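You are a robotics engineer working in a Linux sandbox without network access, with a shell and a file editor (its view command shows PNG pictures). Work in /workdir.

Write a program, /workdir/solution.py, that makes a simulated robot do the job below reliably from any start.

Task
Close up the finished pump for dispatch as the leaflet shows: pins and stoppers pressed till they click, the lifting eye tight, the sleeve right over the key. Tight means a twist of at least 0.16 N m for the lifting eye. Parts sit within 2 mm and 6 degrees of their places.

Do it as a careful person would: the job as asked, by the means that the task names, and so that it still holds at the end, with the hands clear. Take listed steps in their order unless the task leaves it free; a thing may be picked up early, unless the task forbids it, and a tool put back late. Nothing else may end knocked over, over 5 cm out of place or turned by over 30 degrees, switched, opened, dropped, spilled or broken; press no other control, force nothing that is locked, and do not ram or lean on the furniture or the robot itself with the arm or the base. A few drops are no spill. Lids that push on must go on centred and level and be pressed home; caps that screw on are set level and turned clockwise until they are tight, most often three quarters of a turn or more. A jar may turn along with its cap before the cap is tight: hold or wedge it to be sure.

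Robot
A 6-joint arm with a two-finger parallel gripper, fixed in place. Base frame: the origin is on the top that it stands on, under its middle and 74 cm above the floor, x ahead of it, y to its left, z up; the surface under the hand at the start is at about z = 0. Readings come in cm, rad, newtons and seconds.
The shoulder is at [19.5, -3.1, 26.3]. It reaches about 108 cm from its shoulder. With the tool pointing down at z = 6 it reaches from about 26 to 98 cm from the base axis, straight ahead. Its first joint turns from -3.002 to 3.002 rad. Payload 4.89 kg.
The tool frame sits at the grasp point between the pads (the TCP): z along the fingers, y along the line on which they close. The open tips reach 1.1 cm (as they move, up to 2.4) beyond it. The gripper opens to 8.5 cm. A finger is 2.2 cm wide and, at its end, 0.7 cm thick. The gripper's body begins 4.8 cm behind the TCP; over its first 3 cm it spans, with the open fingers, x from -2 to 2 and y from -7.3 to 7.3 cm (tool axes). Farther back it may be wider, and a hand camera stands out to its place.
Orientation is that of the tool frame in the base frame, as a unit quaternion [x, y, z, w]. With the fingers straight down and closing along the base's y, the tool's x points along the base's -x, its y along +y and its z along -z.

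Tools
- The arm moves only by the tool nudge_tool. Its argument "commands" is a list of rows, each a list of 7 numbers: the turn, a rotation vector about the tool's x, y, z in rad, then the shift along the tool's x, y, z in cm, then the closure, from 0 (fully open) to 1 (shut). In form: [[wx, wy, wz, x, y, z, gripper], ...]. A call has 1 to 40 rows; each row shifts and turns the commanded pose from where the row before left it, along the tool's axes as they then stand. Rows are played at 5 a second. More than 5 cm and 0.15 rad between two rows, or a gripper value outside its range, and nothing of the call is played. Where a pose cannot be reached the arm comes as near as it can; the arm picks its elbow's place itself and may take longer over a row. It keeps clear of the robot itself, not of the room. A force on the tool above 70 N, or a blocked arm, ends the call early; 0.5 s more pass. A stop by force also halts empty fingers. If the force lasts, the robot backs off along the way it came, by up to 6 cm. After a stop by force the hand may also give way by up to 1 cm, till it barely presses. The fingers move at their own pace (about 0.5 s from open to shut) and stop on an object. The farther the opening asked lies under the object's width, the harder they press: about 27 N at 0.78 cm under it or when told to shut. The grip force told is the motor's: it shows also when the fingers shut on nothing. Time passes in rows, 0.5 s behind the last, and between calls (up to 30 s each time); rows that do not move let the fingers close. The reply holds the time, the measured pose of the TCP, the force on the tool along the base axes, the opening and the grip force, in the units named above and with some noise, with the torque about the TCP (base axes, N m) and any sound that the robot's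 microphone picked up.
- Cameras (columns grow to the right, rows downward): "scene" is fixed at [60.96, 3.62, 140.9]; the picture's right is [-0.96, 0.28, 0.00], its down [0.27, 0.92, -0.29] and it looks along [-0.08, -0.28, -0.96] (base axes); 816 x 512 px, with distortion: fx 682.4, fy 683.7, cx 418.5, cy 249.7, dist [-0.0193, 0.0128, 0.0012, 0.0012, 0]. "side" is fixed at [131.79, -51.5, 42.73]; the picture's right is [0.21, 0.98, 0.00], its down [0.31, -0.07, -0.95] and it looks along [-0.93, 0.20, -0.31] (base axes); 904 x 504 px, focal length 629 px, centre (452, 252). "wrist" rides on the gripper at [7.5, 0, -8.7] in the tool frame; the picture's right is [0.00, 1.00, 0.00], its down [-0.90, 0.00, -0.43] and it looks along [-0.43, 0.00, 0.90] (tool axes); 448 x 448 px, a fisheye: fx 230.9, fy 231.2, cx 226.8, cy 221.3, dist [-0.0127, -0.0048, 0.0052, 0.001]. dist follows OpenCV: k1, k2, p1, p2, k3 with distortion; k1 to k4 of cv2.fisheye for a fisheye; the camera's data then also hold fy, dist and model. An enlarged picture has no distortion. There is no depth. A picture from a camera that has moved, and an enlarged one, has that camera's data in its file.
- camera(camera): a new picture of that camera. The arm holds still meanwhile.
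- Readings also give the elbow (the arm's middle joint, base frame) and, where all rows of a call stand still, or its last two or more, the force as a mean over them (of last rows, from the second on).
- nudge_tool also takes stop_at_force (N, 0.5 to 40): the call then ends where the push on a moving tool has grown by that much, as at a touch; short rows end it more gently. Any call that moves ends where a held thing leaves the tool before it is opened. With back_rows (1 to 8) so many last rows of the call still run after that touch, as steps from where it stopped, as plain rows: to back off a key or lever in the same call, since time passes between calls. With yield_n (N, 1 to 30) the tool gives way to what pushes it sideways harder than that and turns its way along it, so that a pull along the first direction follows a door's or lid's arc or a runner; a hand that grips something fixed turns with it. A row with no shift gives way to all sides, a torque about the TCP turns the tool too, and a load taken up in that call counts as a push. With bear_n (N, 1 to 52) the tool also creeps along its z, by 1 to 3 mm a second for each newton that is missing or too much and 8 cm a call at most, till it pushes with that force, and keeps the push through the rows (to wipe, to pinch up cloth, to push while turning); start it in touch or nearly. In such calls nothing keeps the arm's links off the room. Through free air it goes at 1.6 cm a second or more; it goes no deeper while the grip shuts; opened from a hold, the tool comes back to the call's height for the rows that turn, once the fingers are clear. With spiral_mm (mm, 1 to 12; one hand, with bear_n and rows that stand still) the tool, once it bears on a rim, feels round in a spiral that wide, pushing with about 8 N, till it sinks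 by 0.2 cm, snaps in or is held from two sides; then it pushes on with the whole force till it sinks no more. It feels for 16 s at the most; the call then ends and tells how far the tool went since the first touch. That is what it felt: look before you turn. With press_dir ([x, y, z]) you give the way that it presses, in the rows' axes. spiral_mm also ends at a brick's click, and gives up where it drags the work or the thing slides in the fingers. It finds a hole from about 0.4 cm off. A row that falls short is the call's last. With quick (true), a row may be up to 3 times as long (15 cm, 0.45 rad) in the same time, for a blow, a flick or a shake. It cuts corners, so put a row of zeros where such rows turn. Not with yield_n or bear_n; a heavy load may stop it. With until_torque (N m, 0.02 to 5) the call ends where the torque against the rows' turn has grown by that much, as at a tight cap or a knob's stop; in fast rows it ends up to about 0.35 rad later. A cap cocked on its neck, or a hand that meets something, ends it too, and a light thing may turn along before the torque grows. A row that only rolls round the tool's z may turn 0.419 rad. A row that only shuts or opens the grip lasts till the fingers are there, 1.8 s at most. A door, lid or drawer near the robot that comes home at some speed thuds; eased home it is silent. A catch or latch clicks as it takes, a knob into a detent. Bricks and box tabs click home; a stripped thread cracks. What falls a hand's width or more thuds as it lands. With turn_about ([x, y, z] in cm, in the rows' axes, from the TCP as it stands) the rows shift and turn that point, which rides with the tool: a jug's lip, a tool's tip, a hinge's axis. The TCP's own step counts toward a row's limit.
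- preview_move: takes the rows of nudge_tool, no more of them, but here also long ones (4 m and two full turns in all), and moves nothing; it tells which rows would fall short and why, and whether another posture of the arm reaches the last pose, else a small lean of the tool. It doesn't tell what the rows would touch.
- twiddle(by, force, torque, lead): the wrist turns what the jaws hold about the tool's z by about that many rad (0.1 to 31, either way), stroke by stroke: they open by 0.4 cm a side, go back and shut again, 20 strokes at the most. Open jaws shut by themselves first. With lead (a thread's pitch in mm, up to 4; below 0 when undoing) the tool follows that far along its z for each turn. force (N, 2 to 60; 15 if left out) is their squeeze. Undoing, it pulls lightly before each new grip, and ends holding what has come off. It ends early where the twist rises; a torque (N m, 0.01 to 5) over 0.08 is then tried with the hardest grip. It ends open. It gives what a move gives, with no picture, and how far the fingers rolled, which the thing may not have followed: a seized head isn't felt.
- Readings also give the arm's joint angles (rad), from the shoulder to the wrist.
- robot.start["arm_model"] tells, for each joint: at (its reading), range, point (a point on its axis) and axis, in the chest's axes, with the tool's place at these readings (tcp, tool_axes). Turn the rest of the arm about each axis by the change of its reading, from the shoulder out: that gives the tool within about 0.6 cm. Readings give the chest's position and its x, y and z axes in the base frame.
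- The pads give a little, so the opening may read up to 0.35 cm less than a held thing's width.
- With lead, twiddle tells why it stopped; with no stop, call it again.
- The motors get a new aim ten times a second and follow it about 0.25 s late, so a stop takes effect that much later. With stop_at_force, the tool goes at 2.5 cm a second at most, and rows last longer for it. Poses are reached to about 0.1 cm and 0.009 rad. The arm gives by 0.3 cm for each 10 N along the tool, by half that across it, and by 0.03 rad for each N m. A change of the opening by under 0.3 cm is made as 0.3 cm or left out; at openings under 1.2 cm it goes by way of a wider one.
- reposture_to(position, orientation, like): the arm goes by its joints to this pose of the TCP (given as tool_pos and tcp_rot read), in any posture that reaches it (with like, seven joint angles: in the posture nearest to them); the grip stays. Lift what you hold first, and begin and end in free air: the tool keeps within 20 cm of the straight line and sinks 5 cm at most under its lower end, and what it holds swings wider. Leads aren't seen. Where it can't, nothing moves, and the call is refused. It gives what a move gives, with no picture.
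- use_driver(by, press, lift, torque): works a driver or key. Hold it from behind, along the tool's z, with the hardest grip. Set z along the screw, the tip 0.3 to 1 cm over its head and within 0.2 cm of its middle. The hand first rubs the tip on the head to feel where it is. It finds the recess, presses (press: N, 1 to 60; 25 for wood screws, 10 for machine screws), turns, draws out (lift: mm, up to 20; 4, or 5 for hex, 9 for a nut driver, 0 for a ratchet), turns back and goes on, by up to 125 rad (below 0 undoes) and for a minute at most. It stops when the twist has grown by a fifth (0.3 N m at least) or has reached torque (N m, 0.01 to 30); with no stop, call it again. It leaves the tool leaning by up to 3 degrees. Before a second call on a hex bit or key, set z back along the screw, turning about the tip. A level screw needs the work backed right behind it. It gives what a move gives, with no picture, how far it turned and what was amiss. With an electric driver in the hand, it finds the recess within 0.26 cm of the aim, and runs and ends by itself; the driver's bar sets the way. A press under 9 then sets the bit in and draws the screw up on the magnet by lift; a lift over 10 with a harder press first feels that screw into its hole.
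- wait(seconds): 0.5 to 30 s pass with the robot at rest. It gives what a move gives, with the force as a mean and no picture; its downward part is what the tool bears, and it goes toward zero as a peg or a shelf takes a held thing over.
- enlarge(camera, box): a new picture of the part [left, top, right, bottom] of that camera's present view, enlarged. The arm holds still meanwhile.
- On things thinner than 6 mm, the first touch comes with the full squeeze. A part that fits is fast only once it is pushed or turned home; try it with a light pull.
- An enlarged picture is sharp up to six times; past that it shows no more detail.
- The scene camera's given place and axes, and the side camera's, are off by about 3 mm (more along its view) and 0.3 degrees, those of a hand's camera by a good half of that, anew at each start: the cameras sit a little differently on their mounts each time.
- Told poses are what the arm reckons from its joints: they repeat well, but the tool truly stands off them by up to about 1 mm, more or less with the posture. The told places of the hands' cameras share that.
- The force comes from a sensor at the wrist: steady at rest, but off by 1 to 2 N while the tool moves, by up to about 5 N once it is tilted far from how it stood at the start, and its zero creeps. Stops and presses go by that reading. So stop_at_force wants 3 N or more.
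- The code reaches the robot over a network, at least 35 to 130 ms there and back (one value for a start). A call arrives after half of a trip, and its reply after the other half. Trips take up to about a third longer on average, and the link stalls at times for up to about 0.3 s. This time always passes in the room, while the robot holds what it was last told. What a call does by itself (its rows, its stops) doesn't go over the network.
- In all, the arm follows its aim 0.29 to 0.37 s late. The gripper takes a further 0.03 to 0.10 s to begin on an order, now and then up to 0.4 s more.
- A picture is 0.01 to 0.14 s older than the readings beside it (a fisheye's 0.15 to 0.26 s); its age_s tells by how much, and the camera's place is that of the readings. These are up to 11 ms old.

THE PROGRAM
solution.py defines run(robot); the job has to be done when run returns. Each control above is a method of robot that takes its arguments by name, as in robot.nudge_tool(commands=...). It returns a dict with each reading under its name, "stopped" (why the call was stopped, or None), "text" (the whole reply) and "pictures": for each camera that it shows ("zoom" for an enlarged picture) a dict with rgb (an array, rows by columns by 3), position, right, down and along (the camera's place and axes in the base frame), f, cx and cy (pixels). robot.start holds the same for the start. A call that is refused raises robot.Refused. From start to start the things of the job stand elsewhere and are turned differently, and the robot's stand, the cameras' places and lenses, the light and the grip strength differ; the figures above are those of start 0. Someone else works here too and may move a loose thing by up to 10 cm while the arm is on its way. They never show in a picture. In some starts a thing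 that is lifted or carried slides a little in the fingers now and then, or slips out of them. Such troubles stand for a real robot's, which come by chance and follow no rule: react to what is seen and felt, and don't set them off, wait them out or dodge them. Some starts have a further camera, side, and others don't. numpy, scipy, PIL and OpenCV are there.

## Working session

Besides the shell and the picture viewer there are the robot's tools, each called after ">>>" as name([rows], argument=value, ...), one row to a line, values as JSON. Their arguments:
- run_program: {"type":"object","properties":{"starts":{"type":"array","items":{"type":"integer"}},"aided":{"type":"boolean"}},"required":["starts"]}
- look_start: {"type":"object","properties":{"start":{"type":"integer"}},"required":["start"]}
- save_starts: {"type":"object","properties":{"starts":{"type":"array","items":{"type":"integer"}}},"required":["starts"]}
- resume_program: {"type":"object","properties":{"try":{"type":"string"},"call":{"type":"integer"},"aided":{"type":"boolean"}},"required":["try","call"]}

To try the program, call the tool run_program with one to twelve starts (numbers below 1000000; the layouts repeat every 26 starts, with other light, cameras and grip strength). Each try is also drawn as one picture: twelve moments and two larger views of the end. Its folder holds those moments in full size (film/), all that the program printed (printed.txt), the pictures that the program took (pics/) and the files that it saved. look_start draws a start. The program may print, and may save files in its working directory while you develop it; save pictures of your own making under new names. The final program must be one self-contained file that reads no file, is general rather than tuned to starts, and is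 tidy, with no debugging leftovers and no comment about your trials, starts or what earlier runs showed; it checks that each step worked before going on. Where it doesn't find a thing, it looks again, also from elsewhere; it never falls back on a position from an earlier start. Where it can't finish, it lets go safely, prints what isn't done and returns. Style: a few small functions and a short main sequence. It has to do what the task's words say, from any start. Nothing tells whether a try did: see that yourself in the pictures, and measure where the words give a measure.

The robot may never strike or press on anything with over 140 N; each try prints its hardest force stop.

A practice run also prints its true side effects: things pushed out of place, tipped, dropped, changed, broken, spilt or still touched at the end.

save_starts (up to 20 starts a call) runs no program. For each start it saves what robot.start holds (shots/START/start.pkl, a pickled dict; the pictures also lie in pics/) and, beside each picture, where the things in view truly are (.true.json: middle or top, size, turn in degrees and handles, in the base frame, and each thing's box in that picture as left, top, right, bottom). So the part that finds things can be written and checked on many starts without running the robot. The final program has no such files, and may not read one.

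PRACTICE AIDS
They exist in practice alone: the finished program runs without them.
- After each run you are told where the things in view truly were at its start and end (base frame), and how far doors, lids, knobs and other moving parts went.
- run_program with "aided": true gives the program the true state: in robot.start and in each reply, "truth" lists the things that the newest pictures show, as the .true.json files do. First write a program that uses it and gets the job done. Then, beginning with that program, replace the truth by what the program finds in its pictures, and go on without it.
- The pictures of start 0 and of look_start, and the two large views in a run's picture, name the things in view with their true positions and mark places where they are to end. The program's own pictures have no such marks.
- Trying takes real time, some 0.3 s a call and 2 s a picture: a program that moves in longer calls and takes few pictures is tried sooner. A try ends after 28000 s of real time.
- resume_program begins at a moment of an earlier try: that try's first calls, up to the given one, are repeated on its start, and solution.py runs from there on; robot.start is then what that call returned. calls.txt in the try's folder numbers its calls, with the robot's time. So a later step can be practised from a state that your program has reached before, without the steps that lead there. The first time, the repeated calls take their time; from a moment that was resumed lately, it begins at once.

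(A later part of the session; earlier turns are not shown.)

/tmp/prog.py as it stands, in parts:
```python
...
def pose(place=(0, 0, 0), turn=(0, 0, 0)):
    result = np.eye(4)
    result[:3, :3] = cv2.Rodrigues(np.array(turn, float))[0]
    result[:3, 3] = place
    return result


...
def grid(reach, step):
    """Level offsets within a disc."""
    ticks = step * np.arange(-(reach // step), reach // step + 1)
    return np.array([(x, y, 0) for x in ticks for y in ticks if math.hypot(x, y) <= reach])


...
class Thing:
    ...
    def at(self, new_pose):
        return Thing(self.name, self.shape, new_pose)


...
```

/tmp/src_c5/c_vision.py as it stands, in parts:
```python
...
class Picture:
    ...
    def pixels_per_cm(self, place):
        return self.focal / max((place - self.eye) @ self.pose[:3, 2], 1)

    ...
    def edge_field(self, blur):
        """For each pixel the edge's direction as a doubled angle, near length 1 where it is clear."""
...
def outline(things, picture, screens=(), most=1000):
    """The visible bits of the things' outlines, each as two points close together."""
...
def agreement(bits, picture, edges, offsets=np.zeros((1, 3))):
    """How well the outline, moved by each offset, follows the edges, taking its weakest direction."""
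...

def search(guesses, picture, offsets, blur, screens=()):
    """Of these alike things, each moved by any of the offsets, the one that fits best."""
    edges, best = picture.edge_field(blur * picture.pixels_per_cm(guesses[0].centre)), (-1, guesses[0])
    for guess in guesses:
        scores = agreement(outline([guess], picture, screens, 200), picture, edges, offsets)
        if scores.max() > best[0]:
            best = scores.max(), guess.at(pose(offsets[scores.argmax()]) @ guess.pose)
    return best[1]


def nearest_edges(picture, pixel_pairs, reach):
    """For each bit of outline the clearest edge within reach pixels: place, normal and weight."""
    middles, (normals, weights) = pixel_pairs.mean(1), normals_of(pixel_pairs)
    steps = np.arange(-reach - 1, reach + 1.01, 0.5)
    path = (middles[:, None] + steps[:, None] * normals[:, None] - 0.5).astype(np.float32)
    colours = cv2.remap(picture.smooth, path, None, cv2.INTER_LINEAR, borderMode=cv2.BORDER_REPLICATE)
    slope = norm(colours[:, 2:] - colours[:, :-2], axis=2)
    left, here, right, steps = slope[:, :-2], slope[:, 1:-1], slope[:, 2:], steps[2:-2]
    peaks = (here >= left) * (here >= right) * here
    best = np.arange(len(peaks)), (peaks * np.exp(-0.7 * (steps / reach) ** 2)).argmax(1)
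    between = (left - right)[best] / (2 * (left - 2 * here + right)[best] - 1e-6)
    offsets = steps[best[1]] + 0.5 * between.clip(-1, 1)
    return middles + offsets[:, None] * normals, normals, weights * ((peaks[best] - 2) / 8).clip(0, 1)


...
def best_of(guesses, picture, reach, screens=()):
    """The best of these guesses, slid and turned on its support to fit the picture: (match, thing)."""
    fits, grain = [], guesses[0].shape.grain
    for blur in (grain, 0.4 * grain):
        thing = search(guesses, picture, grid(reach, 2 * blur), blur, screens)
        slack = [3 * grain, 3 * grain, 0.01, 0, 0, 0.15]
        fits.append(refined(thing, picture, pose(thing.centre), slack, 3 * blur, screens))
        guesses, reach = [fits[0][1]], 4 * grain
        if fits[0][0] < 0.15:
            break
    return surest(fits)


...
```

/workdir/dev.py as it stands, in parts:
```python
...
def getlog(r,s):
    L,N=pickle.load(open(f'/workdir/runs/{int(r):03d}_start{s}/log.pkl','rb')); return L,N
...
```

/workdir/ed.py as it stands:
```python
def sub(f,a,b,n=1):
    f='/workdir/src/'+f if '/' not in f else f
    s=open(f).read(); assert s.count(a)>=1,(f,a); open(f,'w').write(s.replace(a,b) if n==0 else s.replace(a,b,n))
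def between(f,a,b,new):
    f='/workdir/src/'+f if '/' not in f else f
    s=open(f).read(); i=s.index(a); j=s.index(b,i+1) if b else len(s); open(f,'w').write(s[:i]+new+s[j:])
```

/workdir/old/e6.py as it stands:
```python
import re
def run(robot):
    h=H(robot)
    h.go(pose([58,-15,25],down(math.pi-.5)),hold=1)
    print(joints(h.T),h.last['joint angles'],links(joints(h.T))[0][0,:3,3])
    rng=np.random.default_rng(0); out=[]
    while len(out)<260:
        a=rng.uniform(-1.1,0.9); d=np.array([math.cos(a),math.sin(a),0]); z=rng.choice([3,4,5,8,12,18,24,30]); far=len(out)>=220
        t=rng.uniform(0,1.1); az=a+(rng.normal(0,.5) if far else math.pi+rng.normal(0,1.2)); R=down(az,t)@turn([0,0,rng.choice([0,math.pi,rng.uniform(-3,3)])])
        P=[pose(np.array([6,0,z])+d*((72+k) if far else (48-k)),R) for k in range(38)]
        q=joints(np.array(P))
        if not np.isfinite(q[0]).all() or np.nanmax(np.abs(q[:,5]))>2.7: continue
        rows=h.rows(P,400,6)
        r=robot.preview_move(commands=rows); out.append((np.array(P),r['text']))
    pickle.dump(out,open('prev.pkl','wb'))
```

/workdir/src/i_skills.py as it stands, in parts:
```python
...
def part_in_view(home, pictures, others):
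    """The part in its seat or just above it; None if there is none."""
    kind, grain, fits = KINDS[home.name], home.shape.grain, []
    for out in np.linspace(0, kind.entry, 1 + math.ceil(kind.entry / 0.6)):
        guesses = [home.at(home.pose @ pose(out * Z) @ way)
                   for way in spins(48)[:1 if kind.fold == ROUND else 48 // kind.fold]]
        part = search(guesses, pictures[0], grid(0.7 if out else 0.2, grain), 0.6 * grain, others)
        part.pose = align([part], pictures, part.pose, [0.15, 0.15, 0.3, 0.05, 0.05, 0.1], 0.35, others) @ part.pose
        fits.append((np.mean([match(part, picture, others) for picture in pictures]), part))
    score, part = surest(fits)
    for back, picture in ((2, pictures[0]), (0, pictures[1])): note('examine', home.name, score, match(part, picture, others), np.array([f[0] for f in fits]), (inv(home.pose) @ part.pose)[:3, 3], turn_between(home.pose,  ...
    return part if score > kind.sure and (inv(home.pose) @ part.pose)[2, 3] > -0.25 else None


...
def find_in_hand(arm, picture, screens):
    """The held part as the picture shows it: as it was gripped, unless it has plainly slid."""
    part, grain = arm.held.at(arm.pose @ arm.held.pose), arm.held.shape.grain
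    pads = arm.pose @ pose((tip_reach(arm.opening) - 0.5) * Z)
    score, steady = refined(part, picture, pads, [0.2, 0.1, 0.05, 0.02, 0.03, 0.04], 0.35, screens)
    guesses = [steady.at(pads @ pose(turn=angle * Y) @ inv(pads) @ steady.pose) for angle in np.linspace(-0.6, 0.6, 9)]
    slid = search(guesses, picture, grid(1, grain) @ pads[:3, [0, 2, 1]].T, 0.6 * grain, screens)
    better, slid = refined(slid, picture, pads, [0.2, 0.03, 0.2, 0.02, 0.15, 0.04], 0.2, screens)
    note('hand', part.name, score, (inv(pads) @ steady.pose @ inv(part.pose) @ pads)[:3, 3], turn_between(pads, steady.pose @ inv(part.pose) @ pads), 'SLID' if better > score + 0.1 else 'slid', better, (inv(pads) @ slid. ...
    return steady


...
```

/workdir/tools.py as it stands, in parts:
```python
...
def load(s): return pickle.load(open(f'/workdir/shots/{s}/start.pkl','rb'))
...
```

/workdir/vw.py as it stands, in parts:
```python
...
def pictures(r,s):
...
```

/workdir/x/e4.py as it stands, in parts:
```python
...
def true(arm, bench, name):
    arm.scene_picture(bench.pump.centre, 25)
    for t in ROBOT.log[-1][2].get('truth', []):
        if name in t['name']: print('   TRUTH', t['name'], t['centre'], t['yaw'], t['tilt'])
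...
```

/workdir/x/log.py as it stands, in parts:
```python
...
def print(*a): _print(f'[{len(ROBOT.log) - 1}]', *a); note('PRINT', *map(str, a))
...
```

```bash
cd /workdir && cat x/log.py dev.py ed.py vw.py; ls x
```

```text
import pickle, time, traceback, base64
class Logged:
    def __init__(s, robot):
        s._r, s.start, s.Refused = robot, dict(robot.start), robot.Refused
        s.log = [('start', {}, s.pack(robot.start))] * (1 + (RESUME['call'] if 'RESUME' in globals() else 0))
    def pack(s, reply):
        out = {k: v for k, v in reply.items() if k != 'pictures'}; out['pictures'] = {}
        for k, p in (reply.get('pictures') or {}).items():
            out['pictures'][k] = {**{a: b for a, b in p.items() if a != 'rgb'}, 'png': cv2.imencode('.png', p['rgb'], [cv2.IMWRITE_PNG_COMPRESSION, 1])[1]}
        return out
    def __getattr__(s, name):
        def call(**kw):
            reply = getattr(s._r, name)(**kw); s.log.append((name, kw, s.pack(reply))); return reply
        return call
NOTES, LINES = [], []
def note(*a, **k):
    NOTES.append((len(ROBOT.log) - 1, a, plain(k)))
    LINES.append(' '.join([f'[{len(ROBOT.log) - 1}]', *[str(np.round(x, 2) if isinstance(x, (float, np.ndarray)) else x) for x in a]]))
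_print = print
def print(*a): _print(f'[{len(ROBOT.log) - 1}]', *a); note('PRINT', *map(str, a))
def plain(x):
    if isinstance(x, Thing):
        b = x.shape.blocks[0]
        return ('thing', x.name, x.pose.copy(), (b.half_x, b.half_y, b.at[1, 1]))
    if isinstance(x, (list, tuple)): return [plain(y) for y in x]
    if isinstance(x, dict): return {k: plain(v) for k, v in x.items()}
    return x.copy() if isinstance(x, np.ndarray) else x
def unplain(x):
    if isinstance(x, (list, tuple)) and len(x) >= 3 and isinstance(x[0], str) and x[0] == 'thing':
        shape = Shape(1, plain=[Block(x[3][0], x[3][1], 1, 0, 14)]) if x[1] == 'bin' else seal_shape(x[3][0], x[3][2]) if 'seal' in x[1] and len(x) > 3 else SHAPES.get(x[1])
        return Thing(x[1], shape, x[2])
    if isinstance(x, (list, tuple)): return [unplain(y) for y in x]
    if isinstance(x, dict): return {k: unplain(v) for k, v in x.items()}
    return x
_fill, _take_stock, _run, ALL_SEATS = fill, take_stock, run, list(SEATS)
def fill(arm, bench, seat):
    lenses = {k: {**{a: b for a, b in p.items() if a != 'rgb'}, 'shape': p['rgb'].shape} for k, p in ROBOT.start['pictures'].items()}
    note('STATE', ALL_SEATS.index(seat), seat.name, round(time.process_time()), state=dict(arm={k: v for k, v in vars(arm).items() if k not in ('robot', 'hold')}, bench=vars(bench), lenses=lenses))
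    if 'RESUME' in globals() and ALL_SEATS.index(seat) > RESUME['last']: raise KeyboardInterrupt
    if seat.name == 'key': note('EMPTY', examine(arm, bench, seat) is None)
    return _fill(arm, bench, seat)
_survey, SURVEYS = survey, []
def survey(arm, bench):
    n = len(ROBOT.log); _survey(arm, bench); SURVEYS.append(len(ROBOT.log) - n)
    note('SURVEY', SURVEYS[-1], 'lacks', [k for k in KINDS if bench.lacks(k)], round(time.process_time()))
    if sum(SURVEYS) > 260: print('too many surveys'); raise KeyboardInterrupt
def take_stock(arm):
    if 'RESUME' not in globals(): return _take_stock(arm)
    state = unplain(RESUME['state']); vars(arm).update(state['arm']); bench = Bench(**state['bench'])
    if 'experiment' in globals(): experiment(arm, bench); raise KeyboardInterrupt
    return bench
def run(robot):
    global ROBOT
    np.set_printoptions(precision=3, suppress=True, linewidth=200)
    ROBOT = Logged(robot); t0 = time.process_time()
    if 'RESUME' in globals():
        ROBOT.start = dict(tool_pos=[0, 0, 0], tcp_rot=[0, 0, 0, 1], ft_force=[0] * 3, torque=[0] * 3, gripper_width=0, gripper_force=0, pictures={k: {**p, 'rgb': np.zeros(p['shape'])} for k, p in RESUME['state']['lenses'].items()})
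        del SEATS[:RESUME['seat']]
    if 'ONLY' in globals(): SEATS[:] = [ALL_SEATS[i] for i in ONLY]
    try:
        _run(ROBOT)
    except KeyboardInterrupt: pass
    except Exception:
        print(traceback.format_exc()[-900:])
    finally:
        pickle.dump((ROBOT.log, NOTES), open('log.pkl', 'wb')); open('notes.txt', 'w').write('\n'.join(LINES) + '\n'); _print('calls', len(ROBOT.log), 'cpu', round(time.process_time() - t0))
"""offline helpers: loads the program's modules into one namespace"""
import glob,pickle,json,sys,time
_src=''.join(open(f).read() for f in sorted(glob.glob('/workdir/src/[a-w]_*.py')))
open('/tmp/prog.py','w').write(_src)
exec(compile(_src,'/tmp/prog.py','exec'))
from tools import load,truth,sheet
np.set_printoptions(precision=3,suppress=True,linewidth=170)
def campose(s): return frame(s['right'],s['along'],s['position'])
def undist(s):
    s=dict(s)
    if 'dist' in s:
        K=np.array([[s['f'],0,s['cx']-.5],[0,s['fy'],s['cy']-.5],[0,0,1]]); K2=K.copy(); K2[1,1]=s['f']
        s['rgb']=cv2.undistort(s['rgb'],K,np.array(s['dist']),None,K2)
    return s
def pic(s,mount=np.eye(4)): return Picture(undist(s),campose(s)@mount)
def draw(p,things,screens=(),k=1,box=None):
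    im=cv2.resize(p.rgb.astype(np.uint8),None,fx=k,fy=k,interpolation=cv2.INTER_CUBIC)
    for t in things:
        for m in p.project(outline([t],p,[s for s in screens if s is not t]).mean(1)):
            if np.all(np.abs(m)<5000): cv2.circle(im,tuple(int(v) for v in np.round((m*k-0.5)*16)),12,(0,255,0),-1,cv2.LINE_AA,4)
    if box is not None:
        c=(p.project(things[0].centre)*k).astype(int); im=cv2.getRectSubPix(im,(box,box),(float(c[0]),float(c[1])))
    return im
def label(im,t):
    im=np.ascontiguousarray(im); cv2.putText(im,str(t),(4,14),0,0.45,(255,0,255),1); return im
def thing(n,T): return Thing(n,SHAPES[n],T)
def xyyaw(T): return np.r_[T[:3,3],math.degrees(math.atan2(T[1,0],T[0,0]))]
def oldlog(r): return pickle.load(open(glob.glob(f'/workdir/runs/{int(r):03d}_*/log.pkl')[0],'rb'))
def getlog(r,s):
    L,N=pickle.load(open(f'/workdir/runs/{int(r):03d}_start{s}/log.pkl','rb')); return L,N
def shot_of(entry,key='zoom'):
    s=dict(entry[2]['pictures'][key]); s['rgb']=cv2.imdecode(s.pop('png'),1); return s
def tpose(r): return pose(r['tool_pos'],Rotation.from_quat(r['tcp_rot']).as_rotvec())
def unplain(x):
    if isinstance(x, (list, tuple)) and len(x) >= 3 and isinstance(x[0], str) and x[0] == 'thing':
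        shape = Shape(1, plain=[Block(x[3][0], x[3][1], 1, 0, 14)]) if x[1] == 'bin' else seal_shape(x[3][0], x[3][2]) if 'seal' in x[1] and len(x) > 3 else SHAPES.get(x[1])
        return Thing(x[1], shape, x[2])
    if isinstance(x, (list, tuple)): return [unplain(y) for y in x]
    if isinstance(x, dict): return {k: unplain(v) for k, v in x.items()}
    return x
def note(*a,**k): pass
def sub(f,a,b,n=1):
    f='/workdir/src/'+f if '/' not in f else f
    s=open(f).read(); assert s.count(a)>=1,(f,a); open(f,'w').write(s.replace(a,b) if n==0 else s.replace(a,b,n))
def between(f,a,b,new):
    f='/workdir/src/'+f if '/' not in f else f
    s=open(f).read(); i=s.index(a); j=s.index(b,i+1) if b else len(s); open(f,'w').write(s[:i]+new+s[j:])
"""vw.py RUN START 'tags or call numbers' [cols] [size] : overlays of the logged pictures -> v/a.png"""
from dev import *
def pictures(r,s):
    L,N=getlog(r,s); N=unplain(N); M=E=pose(); F=[]
    for i,a,k in N:
        if 'mount' in k: M,E=k['mount'],k['scene']
        if 'state' in k: M,E=k['state']['arm']['mount_error'],k['state']['arm']['scene_error']; F=k['state']['bench']['fitted']
        if 'pump' in k: k['fitted']=[f.at(k['pump']@f.pose) for f in F] if isinstance(k['pump'],np.ndarray) else []
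        if 'camera' in k:
            i=[j for j in range(i,0,-1) if L[j][0]=='enlarge'][k['back']//2]
            yield i,a,k,Picture(shot_of(L[i]),k['camera'],[fingers(k['screens'],k['w'])])
        elif 'thing' in k and L[i][0]=='enlarge':
            sh=shot_of(L[i]); wrist=L[i][1]['camera']=='wrist'
            p=Picture(sh,campose(sh)@M if wrist else E@campose(sh),[fingers(k['tool'],k['w'])] if 'tool' in k else [])
            yield i,a,k,p
if __name__=='__main__':
    want=sys.argv[3].split(','); size=int(sys.argv[5]) if len(sys.argv)>5 else 448; ims=[]
    for s in sys.argv[2].split(','):
      for i,a,k,p in pictures(sys.argv[1],s):
        if any(w==str(i) or (not w.isdigit() and ' '.join(str(x) for x in a[:2]).startswith(w)) for w in want):
            T=[k['thing']]+([thing('pump',k['pump']),*k['fitted']] if 'pump' in k else []); kk=size/min(p.size)
            im=draw(p,T,T,k=kk); x=(im.shape[1]-size)//2; ims.append(label(im[:size,x:x+size],f'{s}:{i} {a[0]} {a[1] if isinstance(a[1],str) else ""} {[round(float(x),2) for x in a if isinstance(x,float)][:1]}'))
    sheet(ims,int(sys.argv[4]) if len(sys.argv)>4 else 4,'v/a.png')
e1.py
e2.py
e3.py
e4.py
e5.py
e6.py
log.py
res.py
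```

```bash
cd /workdir && export OPENBLAS_NUM_THREADS=1 && ls runs | tail -22 && ls runs/025_start30 && cat > t13.py <<'E'
from dev import *
import collections
for f in sorted(glob.glob('runs/02*/log.pkl')):
    L,N=pickle.load(open(f,'rb')); last={}; out=[]
    for i,(name,kw,r) in enumerate(L):
        seen=collections.Counter()
        for t in r.get('truth') or []:
            if i==0 and f.endswith('025_start30/log.pkl'): print(t)
            k=t['name']; c=np.array(t.get('centre',t.get('middle',t.get('top'))))
            if sum(u['name']==k for u in r['truth'])>1 or k in('pin','stopper'): continue
            if k in last and norm(last[k]-c)>0.15 and np.all(c[2]<8) and abs(last[k][2]-c[2])<0.3: out.append((i,k,np.round(c-last[k],1)))
            last[k]=c
    print(f,len(L),out[:12])
E
python t13.py
```

```text
013_start7
014_start7
015_start7
016_start7
017_start7
018_start7
019_start7
020_start7
021_start7
022_start7
023_start0
023_start7
024_start0
024_start12
024_start3
024_start7
025_start27
025_start28
025_start30
025_start31
025_start32
025_start33
calls.txt
film
film.png
log.pkl
notes.txt
pics
printed.txt
solution.py
runs/020_start7/log.pkl 416 []
runs/021_start7/log.pkl 400 []
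runs/022_start7/log.pkl 98 [(65, 'shaft sleeve', array([  0.8, -11.1,   0.2])), (67, 'shaft sleeve', array([1.5, 0.2, 0. ])), (68, 'shaft sleeve', array([-0.1, -0.1,  0.1])), (69, 'shaft sleeve', array([ 4.9,  0. , -0.1])), (71, 'shaft sleeve', array([0.4, 0. , 0. ])), (73, 'shaft sleeve', array([0.2, 0.1, 0. ])), (77, 'shaft sleeve', array([0.3, 0.1, 0. ])), (79, 'shaft sleeve', array([ 0.2, -0.1,  0. ])), (81, 'shaft sleeve', array([0.3, 0. , 0.1])), (88, 'shaft sleeve', array([-0.8, -0.1,  0. ])), (89, 'shaft sleeve', array([0.8, 0. , 0. ]))]
runs/023_start0/log.pkl 366 []
runs/023_start7/log.pkl 968 []
runs/024_start0/log.pkl 821 []
runs/024_start12/log.pkl 471 []
runs/024_start3/log.pkl 463 []Traceback (most recent call last):
  File "/workdir/t13.py", line 4, in <module>
    L,N=pickle.load(open(f,'rb')); last={}; out=[]
        ~~~~~~~~~~~^^^^^^^^^^^^^^
EOFError: Ran out of input
```

```bash
cd /workdir && export OPENBLAS_NUM_THREADS=1 && sed -i "s#runs/02\*/log.pkl#runs/025*/log.pkl#" t13.py && python t13.py; ls -la runs/024_start7 runs/025_start30; df -h /workdir | tail -1; du -sh runs; cat runs/025_start30/printed.txt | head -30
```

```text
runs/025_start27/log.pkl 466 []
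runs/025_start28/log.pkl 442 [(118, 'low stacking crate', array([ 0., 98.,  0.])), (123, 'low stacking crate', array([  0., -98.,   0.])), (422, 'low stacking crate', array([ 0., 98.,  0.])), (428, 'low stacking crate', array([  0., -98.,   0.]))]
{'name': 'large port seal', 'centre': [58.8, -41.0, 1.7], 'size': [4.7, 4.7, 0.5], 'yaw': 124.0, 'tilt': 0, 'foot_top_z': [1.4, 1.9]}
{'name': 'large port cover', 'centre': [66.4, -50.0, 1.5], 'size': [5.6, 9.2, 2.9], 'yaw': -157.0, 'tilt': 0, 'foot_top_z': [0.0, 2.9]}
{'name': 'small port seal', 'centre': [55.2, -35.7, 1.7], 'size': [3.4, 3.4, 0.5], 'yaw': 124.0, 'tilt': 0, 'foot_top_z': [1.4, 1.9]}
{'name': 'small port cover', 'centre': [59.6, -67.5, 1.5], 'size': [4.4, 7.8, 2.9], 'yaw': 47.0, 'tilt': 0, 'foot_top_z': [0.0, 2.9]}
{'name': 'shaft key', 'centre': [52.4, -31.6, 1.9], 'size': [4.0, 1.0, 0.9], 'yaw': 124.0, 'tilt': 0, 'foot_top_z': [1.4, 2.3]}
{'name': 'shaft sleeve', 'centre': [69.9, -64.8, 2.5], 'size': [6.3, 5.0, 5.0], 'yaw': -17.0, 'tilt': 0, 'foot_top_z': [0.0, 5.0]}
{'name': 'push pin', 'centre': [28.7, -28.8, 0.7], 'size': [1.4, 1.4, 2.8], 'yaw': 87.0, 'tilt': 90, 'foot_top_z': [-0.2, 1.5]}
{'name': 'push pin', 'centre': [31.7, -15.5, 1.9], 'size': [1.4, 1.4, 2.8], 'yaw': 135.0, 'tilt': 0, 'foot_top_z': [0.5, 3.3]}
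{'name': 'push pin', 'centre': [25.2, -7.1, 0.7], 'size': [1.4, 1.4, 2.8], 'yaw': 139.0, 'tilt': 90, 'foot_top_z': [-0.2, 1.5]}
{'name': 'push pin', 'centre': [31.6, -21.0, 1.9], 'size': [1.4, 1.4, 2.8], 'yaw': 135.0, 'tilt': 0, 'foot_top_z': [0.5, 3.3]}
{'name': 'push pin', 'centre': [31.7, -26.2, 0.7], 'size': [1.4, 1.4, 2.8], 'yaw': 42.0, 'tilt': 90, 'foot_top_z': [-0.2, 1.5]}
{'name': 'push pin', 'centre': [19.3, -19.8, 0.7], 'size': [1.4, 1.4, 2.8], 'yaw': 150.0, 'tilt': 90, 'foot_top_z': [-0.2, 1.5]}
{'name': 'dust stopper', 'centre': [20.9, -24.0, 1.1], 'size': [2.0, 2.0, 2.2], 'yaw': -19.0, 'tilt': 0, 'foot_top_z': [0.0, 2.2]}
{'name': 'dust stopper', 'centre': [18.9, -28.2, 1.1], 'size': [2.0, 2.0, 2.2], 'yaw': -97.0, 'tilt': 0, 'foot_top_z': [0.0, 2.2]}
{'name': 'lifting eye', 'centre': [18.0, -9.7, 0.9], 'size': [4.1, 2.4, 5.4], 'yaw': -167.0, 'tilt': 102, 'foot_top_z': [-0.9, 2.7]}
{'name': 'leaflet', 'centre': [23.2, -60.8, 13.3], 'size': [42.0, 19.3, 26.5], 'yaw': 132.0, 'tilt': 0, 'foot_top_z': [0.0, 26.5]}
runs/025_start30/log.pkl 392 [(71, 'small port seal', array([-1.5,  1.9,  0. ]))]
runs/025_start31/log.pkl 406 []
runs/025_start32/log.pkl 447 []
runs/025_start33/log.pkl 457 []
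runs/024_start7:
total 39304
drwxr-xr-x  4 agent agent     4096 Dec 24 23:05 .
drwxr-xr-x 41 agent agent     4096 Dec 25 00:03 ..
-rw-r--r--  1 agent agent    12184 Jan  1  1970 calls.txt
drwxr-xr-x  2 agent agent     4096 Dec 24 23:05 film
-rw-r--r--  1 agent agent  1233173 Jan  1  1970 film.png
-rw-r--r--  1 agent agent 38880550 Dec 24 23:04 log.pkl
drwxr-xr-x  2 agent agent    12288 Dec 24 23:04 pics
-rw-r--r--  1 agent agent     1073 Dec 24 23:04 printed.txt
-rw-r--r--  1 agent agent    82766 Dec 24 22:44 solution.py

runs/025_start30:
total 164536
drwxr-xr-x  4 agent agent      4096 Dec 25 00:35 .
drwxr-xr-x 41 agent agent      4096 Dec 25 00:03 ..
-rw-r--r--  1 agent agent      7882 Jan  1  1970 calls.txt
drwxr-xr-x  2 agent agent      4096 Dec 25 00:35 film
-rw-r--r--  1 agent agent   1173024 Jan  1  1970 film.png
-rw-r--r--  1 agent agent 167157931 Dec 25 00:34 log.pkl
-rw-r--r--  1 agent agent     10090 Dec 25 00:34 notes.txt
drwxr-xr-x  2 agent agent     20480 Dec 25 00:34 pics
-rw-r--r--  1 agent agent       418 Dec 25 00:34 printed.txt
-rw-r--r--  1 agent agent     85360 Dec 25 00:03 solution.py
/dev/vda        252G  5.3G   76G   7% /
3.7G	runs
[75] small seal: the small seal slipped out of the fingers
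[122] small seal: the small seal is not where it was
[166] small seal: the small seal is not where it was
[212] small seal: the small seal is not where it was
[263] small seal: the small seal is not where it was
[307] small seal: the small seal is not where it was
[352] small seal: the small seal is not where it was
[391] too many surveys
calls 392 cpu 589
```

```bash
cd /workdir && cat runs/024_start7/printed.txt | tail -8; ls runs/025_start30/pics | head -12; ls runs/025_start30/pics | wc -l; du -sh runs/025_start30/pics; head -c 600 runs/025_start30/calls.txt; cat runs/025_start30/pics/$(ls runs/025_start30/pics | grep zoom | grep json | head -1); cat x/e6.py; cat x/res.py | head -5 | cut -c1-200; cat mk.py
```

```text
  File "<frozen runpy>", line 203, in _run_module_as_main
  File "<frozen runpy>", line 88, in _run_code
  File "solution.py", line 1701, in run
    pickle.dump((ROBOT.log, NOTES), open('log.pkl', 'wb')); open('notes.txt', 'w').write('\n'.join(LINES) + '\n'); _print('calls', len(ROBOT.log), 'cpu', round(time.process_time() - t0))
    ~~~~~~~~~~~^^^^^^^^^^^^^^^^^^^^^^^^^^^^^^^^^^^^^^^^^^^
_pickle.PicklingError: Can't pickle <class '<run_path>.Setback'>: import of module '<run_path>' failed
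000_scene.json
000_scene.png
000_side.json
000_side.png
000_wrist.json
000_wrist.png
001_zoom.json
001_zoom.png
004_zoom.json
004_zoom.png
007_zoom.json
007_zoom.png
648
157M	runs/025_start30/pics
1 0.2 s enlarge
2 9.4 s nudge_tool
3 9.5 s enlarge
4 17.1 s nudge_tool
5 17.1 s enlarge
6 24.4 s nudge_tool
7 24.4 s enlarge
8 28.4 s nudge_tool
9 28.5 s enlarge
10 34.3 s nudge_tool
11 34.4 s enlarge
12 37.6 s nudge_tool
13 37.6 s enlarge
14 43.4 s nudge_tool
15 43.5 s enlarge
16 49.7 s nudge_tool
17 49.8 s enlarge
18 58.8 s enlarge
19 64.5 s enlarge
20 71.0 s enlarge
21 76.7 s enlarge
22 78.8 s enlarge
23 79.2 s enlarge
24 83.0 s enlarge
25 83.3 s enlarge
26 83.7 s enlarge
27 84.2 s enlarge
28 84.6 s enlarge
29 86.0 s enlarge
30 86.2 s enlarge
31 87.3 s enlarge
32 87.5 s enlarge
33 89.3 s en{"position": [42.9, -28.19, 111.58], "right": [-0.9586, -0.2847, 0.0], "down": [-0.2826, 0.9516, -0.1206], "along": [0.0343, -0.1157, -0.9927], "f": 523.3, "cx": 419.6, "cy": 249.5, "age_s": 0.112}

_try_in, _n = try_in, [0]
def try_in(arm, goal):
    if 'seal' in arm.held.name and _n[0] < 2:
        _n[0] += 1; goal = pose((0.5, 0.3, 0)) @ goal
    return _try_in(arm, goal)


import pickle, base64
RESUME = pickle.loads(base64.b64decode(b'gASVbB8AAAAAAAB9lCiMBGNhbGyUSymMBHNlYXSUSwCMBGxhc3SUS2OMBXN0YXRllH2UKIwDYXJtlH2UKIwHY2xvc3VyZZRHAAAAAAAAAACMBGhlbGSUTowLbW91bnRfZXJyb3KUjBZudW1weS5fY29yZS5tdWx
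"""mk.py RUN START SEAT [LAST] [extra files]: builds a solution.py that resumes at that seat"""
import sys,pickle,base64,os
r,s,seat=map(int,sys.argv[1:4]); last=int(sys.argv[4]) if len(sys.argv)>4 else 99
L,N=pickle.load(open(f'/workdir/runs/{r:03d}_start{s}/log.pkl','rb'))
i,a,k=[n for n in N if n[1][0]=='STATE' and n[1][1]==seat][-1]
open('x/res.py','w').write(f"\n\nimport pickle, base64\nRESUME = pickle.loads(base64.b64decode({base64.b64encode(pickle.dumps(dict(call=i,seat=seat,last=last,state=k['state'])))!r}))\n")
os.system('./build.sh x/res.py '+' '.join(sys.argv[5:])+' x/log.py'); print(f'resume {r:03d}_start{s} call {i}')
```

```bash
cd /workdir && export OPENBLAS_NUM_THREADS=1 && python - <<'E'
from dev import *
import collections
L,N=getlog(25,30)
c=collections.Counter()
for n,kw,r in L:
    for k,p in r['pictures'].items(): c[n,k]+=len(p['png']); c[n,k,'n']+=1
print(c)
print({k:(v if k!='pictures' and k!='truth' else '...') for k,v in L[72][2].items()})
print(set(t['name'] for _,_,r in L for t in r.get('truth') or []))
E
```

```text
Counter({('enlarge', 'zoom'): 164323284, ('start', 'side'): 671918, ('start', 'scene'): 574400, ('start', 'wrist'): 317533, ('enlarge', 'zoom', 'n'): 321, ('start', 'scene', 'n'): 1, ('start', 'wrist', 'n'): 1, ('start', 'side', 'n'): 1})
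{'stopped': None, 'text': "t: 161.4\ntool_pos: [45.84, -46.12, 17.44]\ntcp_rot: [-0.002, 0.967, -0.004, -0.256]\nft_force: [1.8, -0.8, 0.1]\ntorque: [0.08, 0.26, -0.04]\ngripper_width: 2.52\ngripper_force: 0.0\njoint angles: [-0.92, 0.613, 0.0, 1.477, 1.761, 1.981, -0.855]\nelbow: [21.41, -19.0, 61.1]\njoints allow a turn about the tool's z of: [3.84, -2.094]\nchest position: [0.01, 0.0, 26.3]\nchest axes: [[1.0, 0.0, 0.0], [0.0, 1.0, 0.0], [0.0, 0.0, 1.0]]", 't': 161.4, 'tool_pos': [45.84, -46.12, 17.44], 'tcp_rot': [-0.002, 0.967, -0.004, -0.256], 'ft_force': [1.8, -0.8, 0.1], 'torque': [0.08, 0.26, -0.04], 'gripper_width': 2.52, 'gripper_force': 0.0, 'joint angles': [-0.92, 0.613, 0.0, 1.477, 1.761, 1.981, -0.855], 'elbow': [21.41, -19.0, 61.1], "joints allow a turn about the tool's z of": [3.84, -2.094], 'chest position': [0.01, 0.0, 26.3], 'chest axes': [[1.0, 0.0, 0.0], [0.0, 1.0, 0.0], [0.0, 0.0, 1.0]], 'truth': '...', 'pictures': '...'}
{'shaft sleeve', 'shaft key', 'push pin', 'dust stopper', 'finished pump', 'seal rest', 'pin stand', 'small port seal', 'leaflet', 'large port seal', 'small port cover', 'large port cover', 'lifting eye'}
```

```bash
cd /workdir && export OPENBLAS_NUM_THREADS=1 && rm -rf /tmp/src_c6 && cp -r src /tmp/src_c6 && python - <<'E'
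from ed import *
# --- dev log without pictures
sub('x/log.py',""", 'png': cv2.imencode('.png', p['rgb'], [cv2.IMWRITE_PNG_COMPRESSION, 1])[1]}""","}")
sub('./dev.py',"""    L,N=pickle.load(open(f'/workdir/runs/{int(r):03d}_start{s}/log.pkl','rb')); return L,N""",
"""    d=f'/workdir/runs/{int(r):03d}_start{s}'; L,N=pickle.load(open(d+'/log.pkl','rb'))
    for i,e in enumerate(L):
        for k,p in e[2]['pictures'].items(): p['path']=f'{d}/pics/{i:03d}_{k}.png'
    return L,N""")
sub('./dev.py',"s['rgb']=cv2.imdecode(s.pop('png'),1); return s","s['rgb']=cv2.imdecode(s.pop('png'),1) if 'png' in s else cv2.imread(s['path'])[...,::-1].copy(); return s")

# --- search gives the ranking
between('c_vision.py','def search(','def nearest_edges','''def ranked(guesses, picture, offsets, blur, screens=()):
    """These alike things, each moved by the offset that suits it, the best fitting first."""
    edges, fits = picture.edge_field(blur * picture.pixels_per_cm(guesses[0].centre)), []
    for guess in guesses:
        scores = agreement(outline([guess], picture, screens, 200), picture, edges, offsets)
        fits.append((-scores.max(), guess.at(pose(offsets[scores.argmax()]) @ guess.pose)))
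    return [thing for _, thing in sorted(fits, key=lambda fit: fit[0])]


''')
sub('c_vision.py','thing = search(guesses, picture, grid(reach, 2 * blur), blur, screens)','thing = ranked(guesses, picture, grid(reach, 2 * blur), blur, screens)[0]')
sub('i_skills.py','part = search(guesses, pictures[0], grid(0.7 if out else 0.2, grain), 0.6 * grain, others)','part = ranked(guesses, pictures[0], grid(0.7 if out else 0.2, grain), 0.6 * grain, others)[0]')
sub('i_skills.py','slid = search(guesses, picture, grid(1, grain) @ pads[:3, [0, 2, 1]].T, 0.6 * grain, screens)','slid = ranked(guesses, picture, grid(1, grain) @ pads[:3, [0, 2, 1]].T, 0.6 * grain, screens)[0]')
E
grep -n "search(" src/*.py t1*.py; grep -n "ranked" src/g_plan.py; sed -n 1,60p t10.py
```

```text
82:def ranked_grasps(part, holds, things, shunned=()):
84:    ranked = []
94:        ranked += [(cost, hold, inv(part.pose) @ tool) for cost, tool in zip(costs, tools) if cost < np.inf]
95:    return sorted(ranked, key=lambda grasp: grasp[0])
112:    for cost, hold, grip in ranked_grasps(part, holds, things, shunned)[:40]:
136:    ranked = ranked_grasps(part, kind.holds, things, shunned)
139:        options = ((cost, hold, grip, ways_down(lies, hold, grip, spots, things)) for cost, hold, grip in ranked)
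147:                price, lie, _ = max(outcomes, key=lambda outcome: len(ranked_grasps(outcome[2], kind.holds, things)))
from dev import *
import dev
for r,s in [(23,7),(23,0),(17,7)]+[(12,k) for k in (0,1,4,11,15,22,24)]:
    try: L,N=getlog(r,s)
    except Exception as e: print(r,s,e); continue
    class A: scene_error=pose()
    sh=[shot_of(e) for e in L[:6] if e[0]=='enlarge' and e[1]['camera']=='scene'][0]
    A.pose=tpose(L[0][2]); A.scene_picture=staticmethod(lambda: Picture(sh,campose(sh)))
    rough=find_pump(A); S=[]; sc=[]; t0=time.time()
    for j in [j for j in range(20) if L[j][0]=='enlarge' and L[j][1]['camera']=='wrist'][:6]:
        s_=shot_of(L[j]); p=Picture(s_,campose(s_),[fingers(tpose(L[j-1][2]),8.5)]); place=p.place_of(p.size[None]/2,TOP)[0]
        pump=best_of([rough],p,2.5)[1]; score,pump=refined(pump,p,pose(place),[0.3,0.3,0.3,0.005,0.005,0.02],0.4); sc.append(score); S.append((p,pump))
    P,M=reconcile(rough,S); res=[]
    for p,pump in S:
        place=p.place_of(p.size[None]/2,TOP)[0]; p.pose=p.pose@M
        res.append(norm((align([rough.at(P)],[p],pose(place),[.1,.1,.1,.002,.002,.005],.3)@pose(place))[:3,3]-place))
    print(r,s,xyyaw(P),M[:3,3],1000*turn_between(pose(),M),np.round(sc,2),np.round(res,2),round(time.time()-t0))
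```

```bash
cd /workdir && export OPENBLAS_NUM_THREADS=1 && python - <<'E'
from dev import *
seen={}
for s in (28,30):
    L,N=getlog(25,s)
    for i,(n,kw,r) in enumerate(L):
        for t in r.get('truth') or []:
            if t['name'] not in seen or seen[t['name']][0]!=s: seen[t['name']]=(s,i,t)
for k,v in seen.items(): print(v)
E
ls shots/3 shots/3/pics; python -c "
import json;d=json.load(open('/workdir/shots/3/pics/000_scene.true.json'));print(json.dumps(d)[:2500])"
```

```text
(30, 0, {'name': 'large port seal', 'centre': [58.8, -41.0, 1.7], 'size': [4.7, 4.7, 0.5], 'yaw': 124.0, 'tilt': 0, 'foot_top_z': [1.4, 1.9]})
(30, 0, {'name': 'large port cover', 'centre': [66.4, -50.0, 1.5], 'size': [5.6, 9.2, 2.9], 'yaw': -157.0, 'tilt': 0, 'foot_top_z': [0.0, 2.9]})
(30, 0, {'name': 'small port seal', 'centre': [55.2, -35.7, 1.7], 'size': [3.4, 3.4, 0.5], 'yaw': 124.0, 'tilt': 0, 'foot_top_z': [1.4, 1.9]})
(30, 0, {'name': 'small port cover', 'centre': [59.6, -67.5, 1.5], 'size': [4.4, 7.8, 2.9], 'yaw': 47.0, 'tilt': 0, 'foot_top_z': [0.0, 2.9]})
(30, 0, {'name': 'shaft key', 'centre': [52.4, -31.6, 1.9], 'size': [4.0, 1.0, 0.9], 'yaw': 124.0, 'tilt': 0, 'foot_top_z': [1.4, 2.3]})
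(30, 0, {'name': 'shaft sleeve', 'centre': [69.9, -64.8, 2.5], 'size': [6.3, 5.0, 5.0], 'yaw': -17.0, 'tilt': 0, 'foot_top_z': [0.0, 5.0]})
(30, 0, {'name': 'push pin', 'centre': [28.7, -28.8, 0.7], 'size': [1.4, 1.4, 2.8], 'yaw': 87.0, 'tilt': 90, 'foot_top_z': [-0.2, 1.5]})
(30, 0, {'name': 'dust stopper', 'centre': [20.9, -24.0, 1.1], 'size': [2.0, 2.0, 2.2], 'yaw': -19.0, 'tilt': 0, 'foot_top_z': [0.0, 2.2]})
(30, 0, {'name': 'lifting eye', 'centre': [18.0, -9.7, 0.9], 'size': [4.1, 2.4, 5.4], 'yaw': -167.0, 'tilt': 102, 'foot_top_z': [-0.9, 2.7]})
(30, 4, {'name': 'finished pump', 'centre': [42.1, -42.8, 6.6], 'size': [31.6, 11.6, 13.2], 'yaw': 135.0, 'tilt': 0, 'foot_top_z': [0.0, 13.2]})
(28, 63, {'name': 'low stacking crate', 'centre': [51.0, 11.0, 5.5], 'size': [36.0, 24.0, 11.0], 'yaw': -89.0, 'tilt': 0, 'foot_top_z': [0.0, 11.0]})
(30, 121, {'name': 'pin stand', 'centre': [29.0, -15.6, 1.1], 'size': [15.6, 7.6, 2.1], 'yaw': 135.0, 'tilt': 0, 'foot_top_z': [0.0, 2.1]})
(30, 44, {'name': 'seal rest', 'centre': [55.9, -36.7, 0.7], 'size': [17.0, 6.0, 1.4], 'yaw': 124.0, 'tilt': 0, 'foot_top_z': [0.0, 1.4]})
(30, 0, {'name': 'leaflet', 'centre': [23.2, -60.8, 13.3], 'size': [42.0, 19.3, 26.5], 'yaw': 132.0, 'tilt': 0, 'foot_top_z': [0.0, 26.5]})
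shots/3:
pics
start.pkl

shots/3/pics:
000_scene.json
000_scene.png
000_scene.true.json
000_side.json
000_side.png
000_side.true.json
000_wrist.json
000_wrist.png
000_wrist.true.json
{"time_s": 0.0, "things": [{"name": "large port seal", "centre": [46.4, -9.4, 1.7], "size": [4.7, 4.7, 0.5], "yaw": 9.0, "tilt": 0, "foot_top_z": [1.4, 1.9], "box": [503, 195, 526, 216]}, {"name": "large port cover", "centre": [31.5, 3.1, 1.5], "size": [5.6, 9.2, 2.9], "yaw": 89.0, "tilt": 0, "foot_top_z": [0.0, 2.9], "box": [565, 241, 608, 269]}, {"name": "small port seal", "centre": [52.7, -8.3, 1.7], "size": [3.4, 3.4, 0.5], "yaw": 9.0, "tilt": 0, "foot_top_z": [1.4, 1.9], "box": [479, 205, 494, 220]}, {"name": "small port cover", "centre": [49.8, 17.4, 1.5], "size": [4.4, 7.8, 2.9], "yaw": 71.0, "tilt": 0, "foot_top_z": [0.0, 2.9], "box": [492, 314, 531, 341]}, {"name": "shaft key", "centre": [57.7, -7.5, 1.9], "size": [4.0, 1.0, 0.9], "yaw": 9.0, "tilt": 0, "foot_top_z": [1.4, 2.3], "box": [456, 212, 474, 221]}, {"name": "shaft sleeve", "centre": [34.4, -7.8, 2.5], "size": [6.3, 5.0, 5.0], "yaw": 160.0, "tilt": 0, "foot_top_z": [0.0, 5.0], "box": [551, 192, 588, 222]}, {"name": "push pin", "centre": [72.4, -9.5, 0.7], "size": [1.4, 1.4, 2.8], "yaw": -50.0, "tilt": 90, "foot_top_z": [-0.2, 1.5], "box": [394, 208, 405, 220]}, {"name": "push pin", "centre": [73.8, -3.2, 0.7], "size": [1.4, 1.4, 2.8], "yaw": 56.0, "tilt": 90, "foot_top_z": [-0.2, 1.5], "box": [388, 237, 400, 246]}, {"name": "push pin", "centre": [99.2, -6.9, 0.7], "size": [1.4, 1.4, 2.8], "yaw": 177.0, "tilt": 90, "foot_top_z": [-0.2, 1.5], "box": [277, 229, 283, 241]}, {"name": "push pin", "centre": [87.9, 10.4, 0.7], "size": [1.4, 1.4, 2.8], "yaw": -163.0, "tilt": 90, "foot_top_z": [-0.2, 1.5], "box": [331, 303, 340, 316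]}, {"name": "push pin", "centre": [81.2, 3.8, 0.7], "size": [1.4, 1.4, 2.8], "yaw": 125.0, "tilt": 90, "foot_top_z": [-0.2, 1.5], "box": [357, 271, 370, 282]}, {"name": "push pin", "centre": [90.4, -2.5, 1.9], "size": [1.4, 1.4, 2.8], "yaw": 0.0, "tilt": 0, "foot_top_z": [0.5, 3.3], "box": [315, 247, 322, 254]}, {"name": "dust stopper", "centre": [78.7, 15.8, 1.1], "size": [2.0, 2.0, 2.2], "yaw": 143.0, "tilt": 0, "foot_top_z": [0.0, 2.2], "box": [374, 326, 383, 335]}, {"name": "dust stopper", "centre": [83.6, 8.0, 1.1], "size": [2.0, 2.0, 2.2], "yaw": 71.0, "tilt": 0, "foot_top_z": [0.0, 2.2], "box": [348, 291, 358, 300]}, {"name": "lifting eye", "centre": [97.6, 3.7, 0.9], "size": [4.1, 2.4, 5.4], "yaw": -31.0, "tilt": 103, "foot_top_z": [-1.0, 2.9], "box": [279, 270, 297, 293]}, {"name": "seal rest", "centre": [51.5, -8.5, 0.7], "size": [17.0, 6.0, 1.4], "yaw": 9.0, 
```

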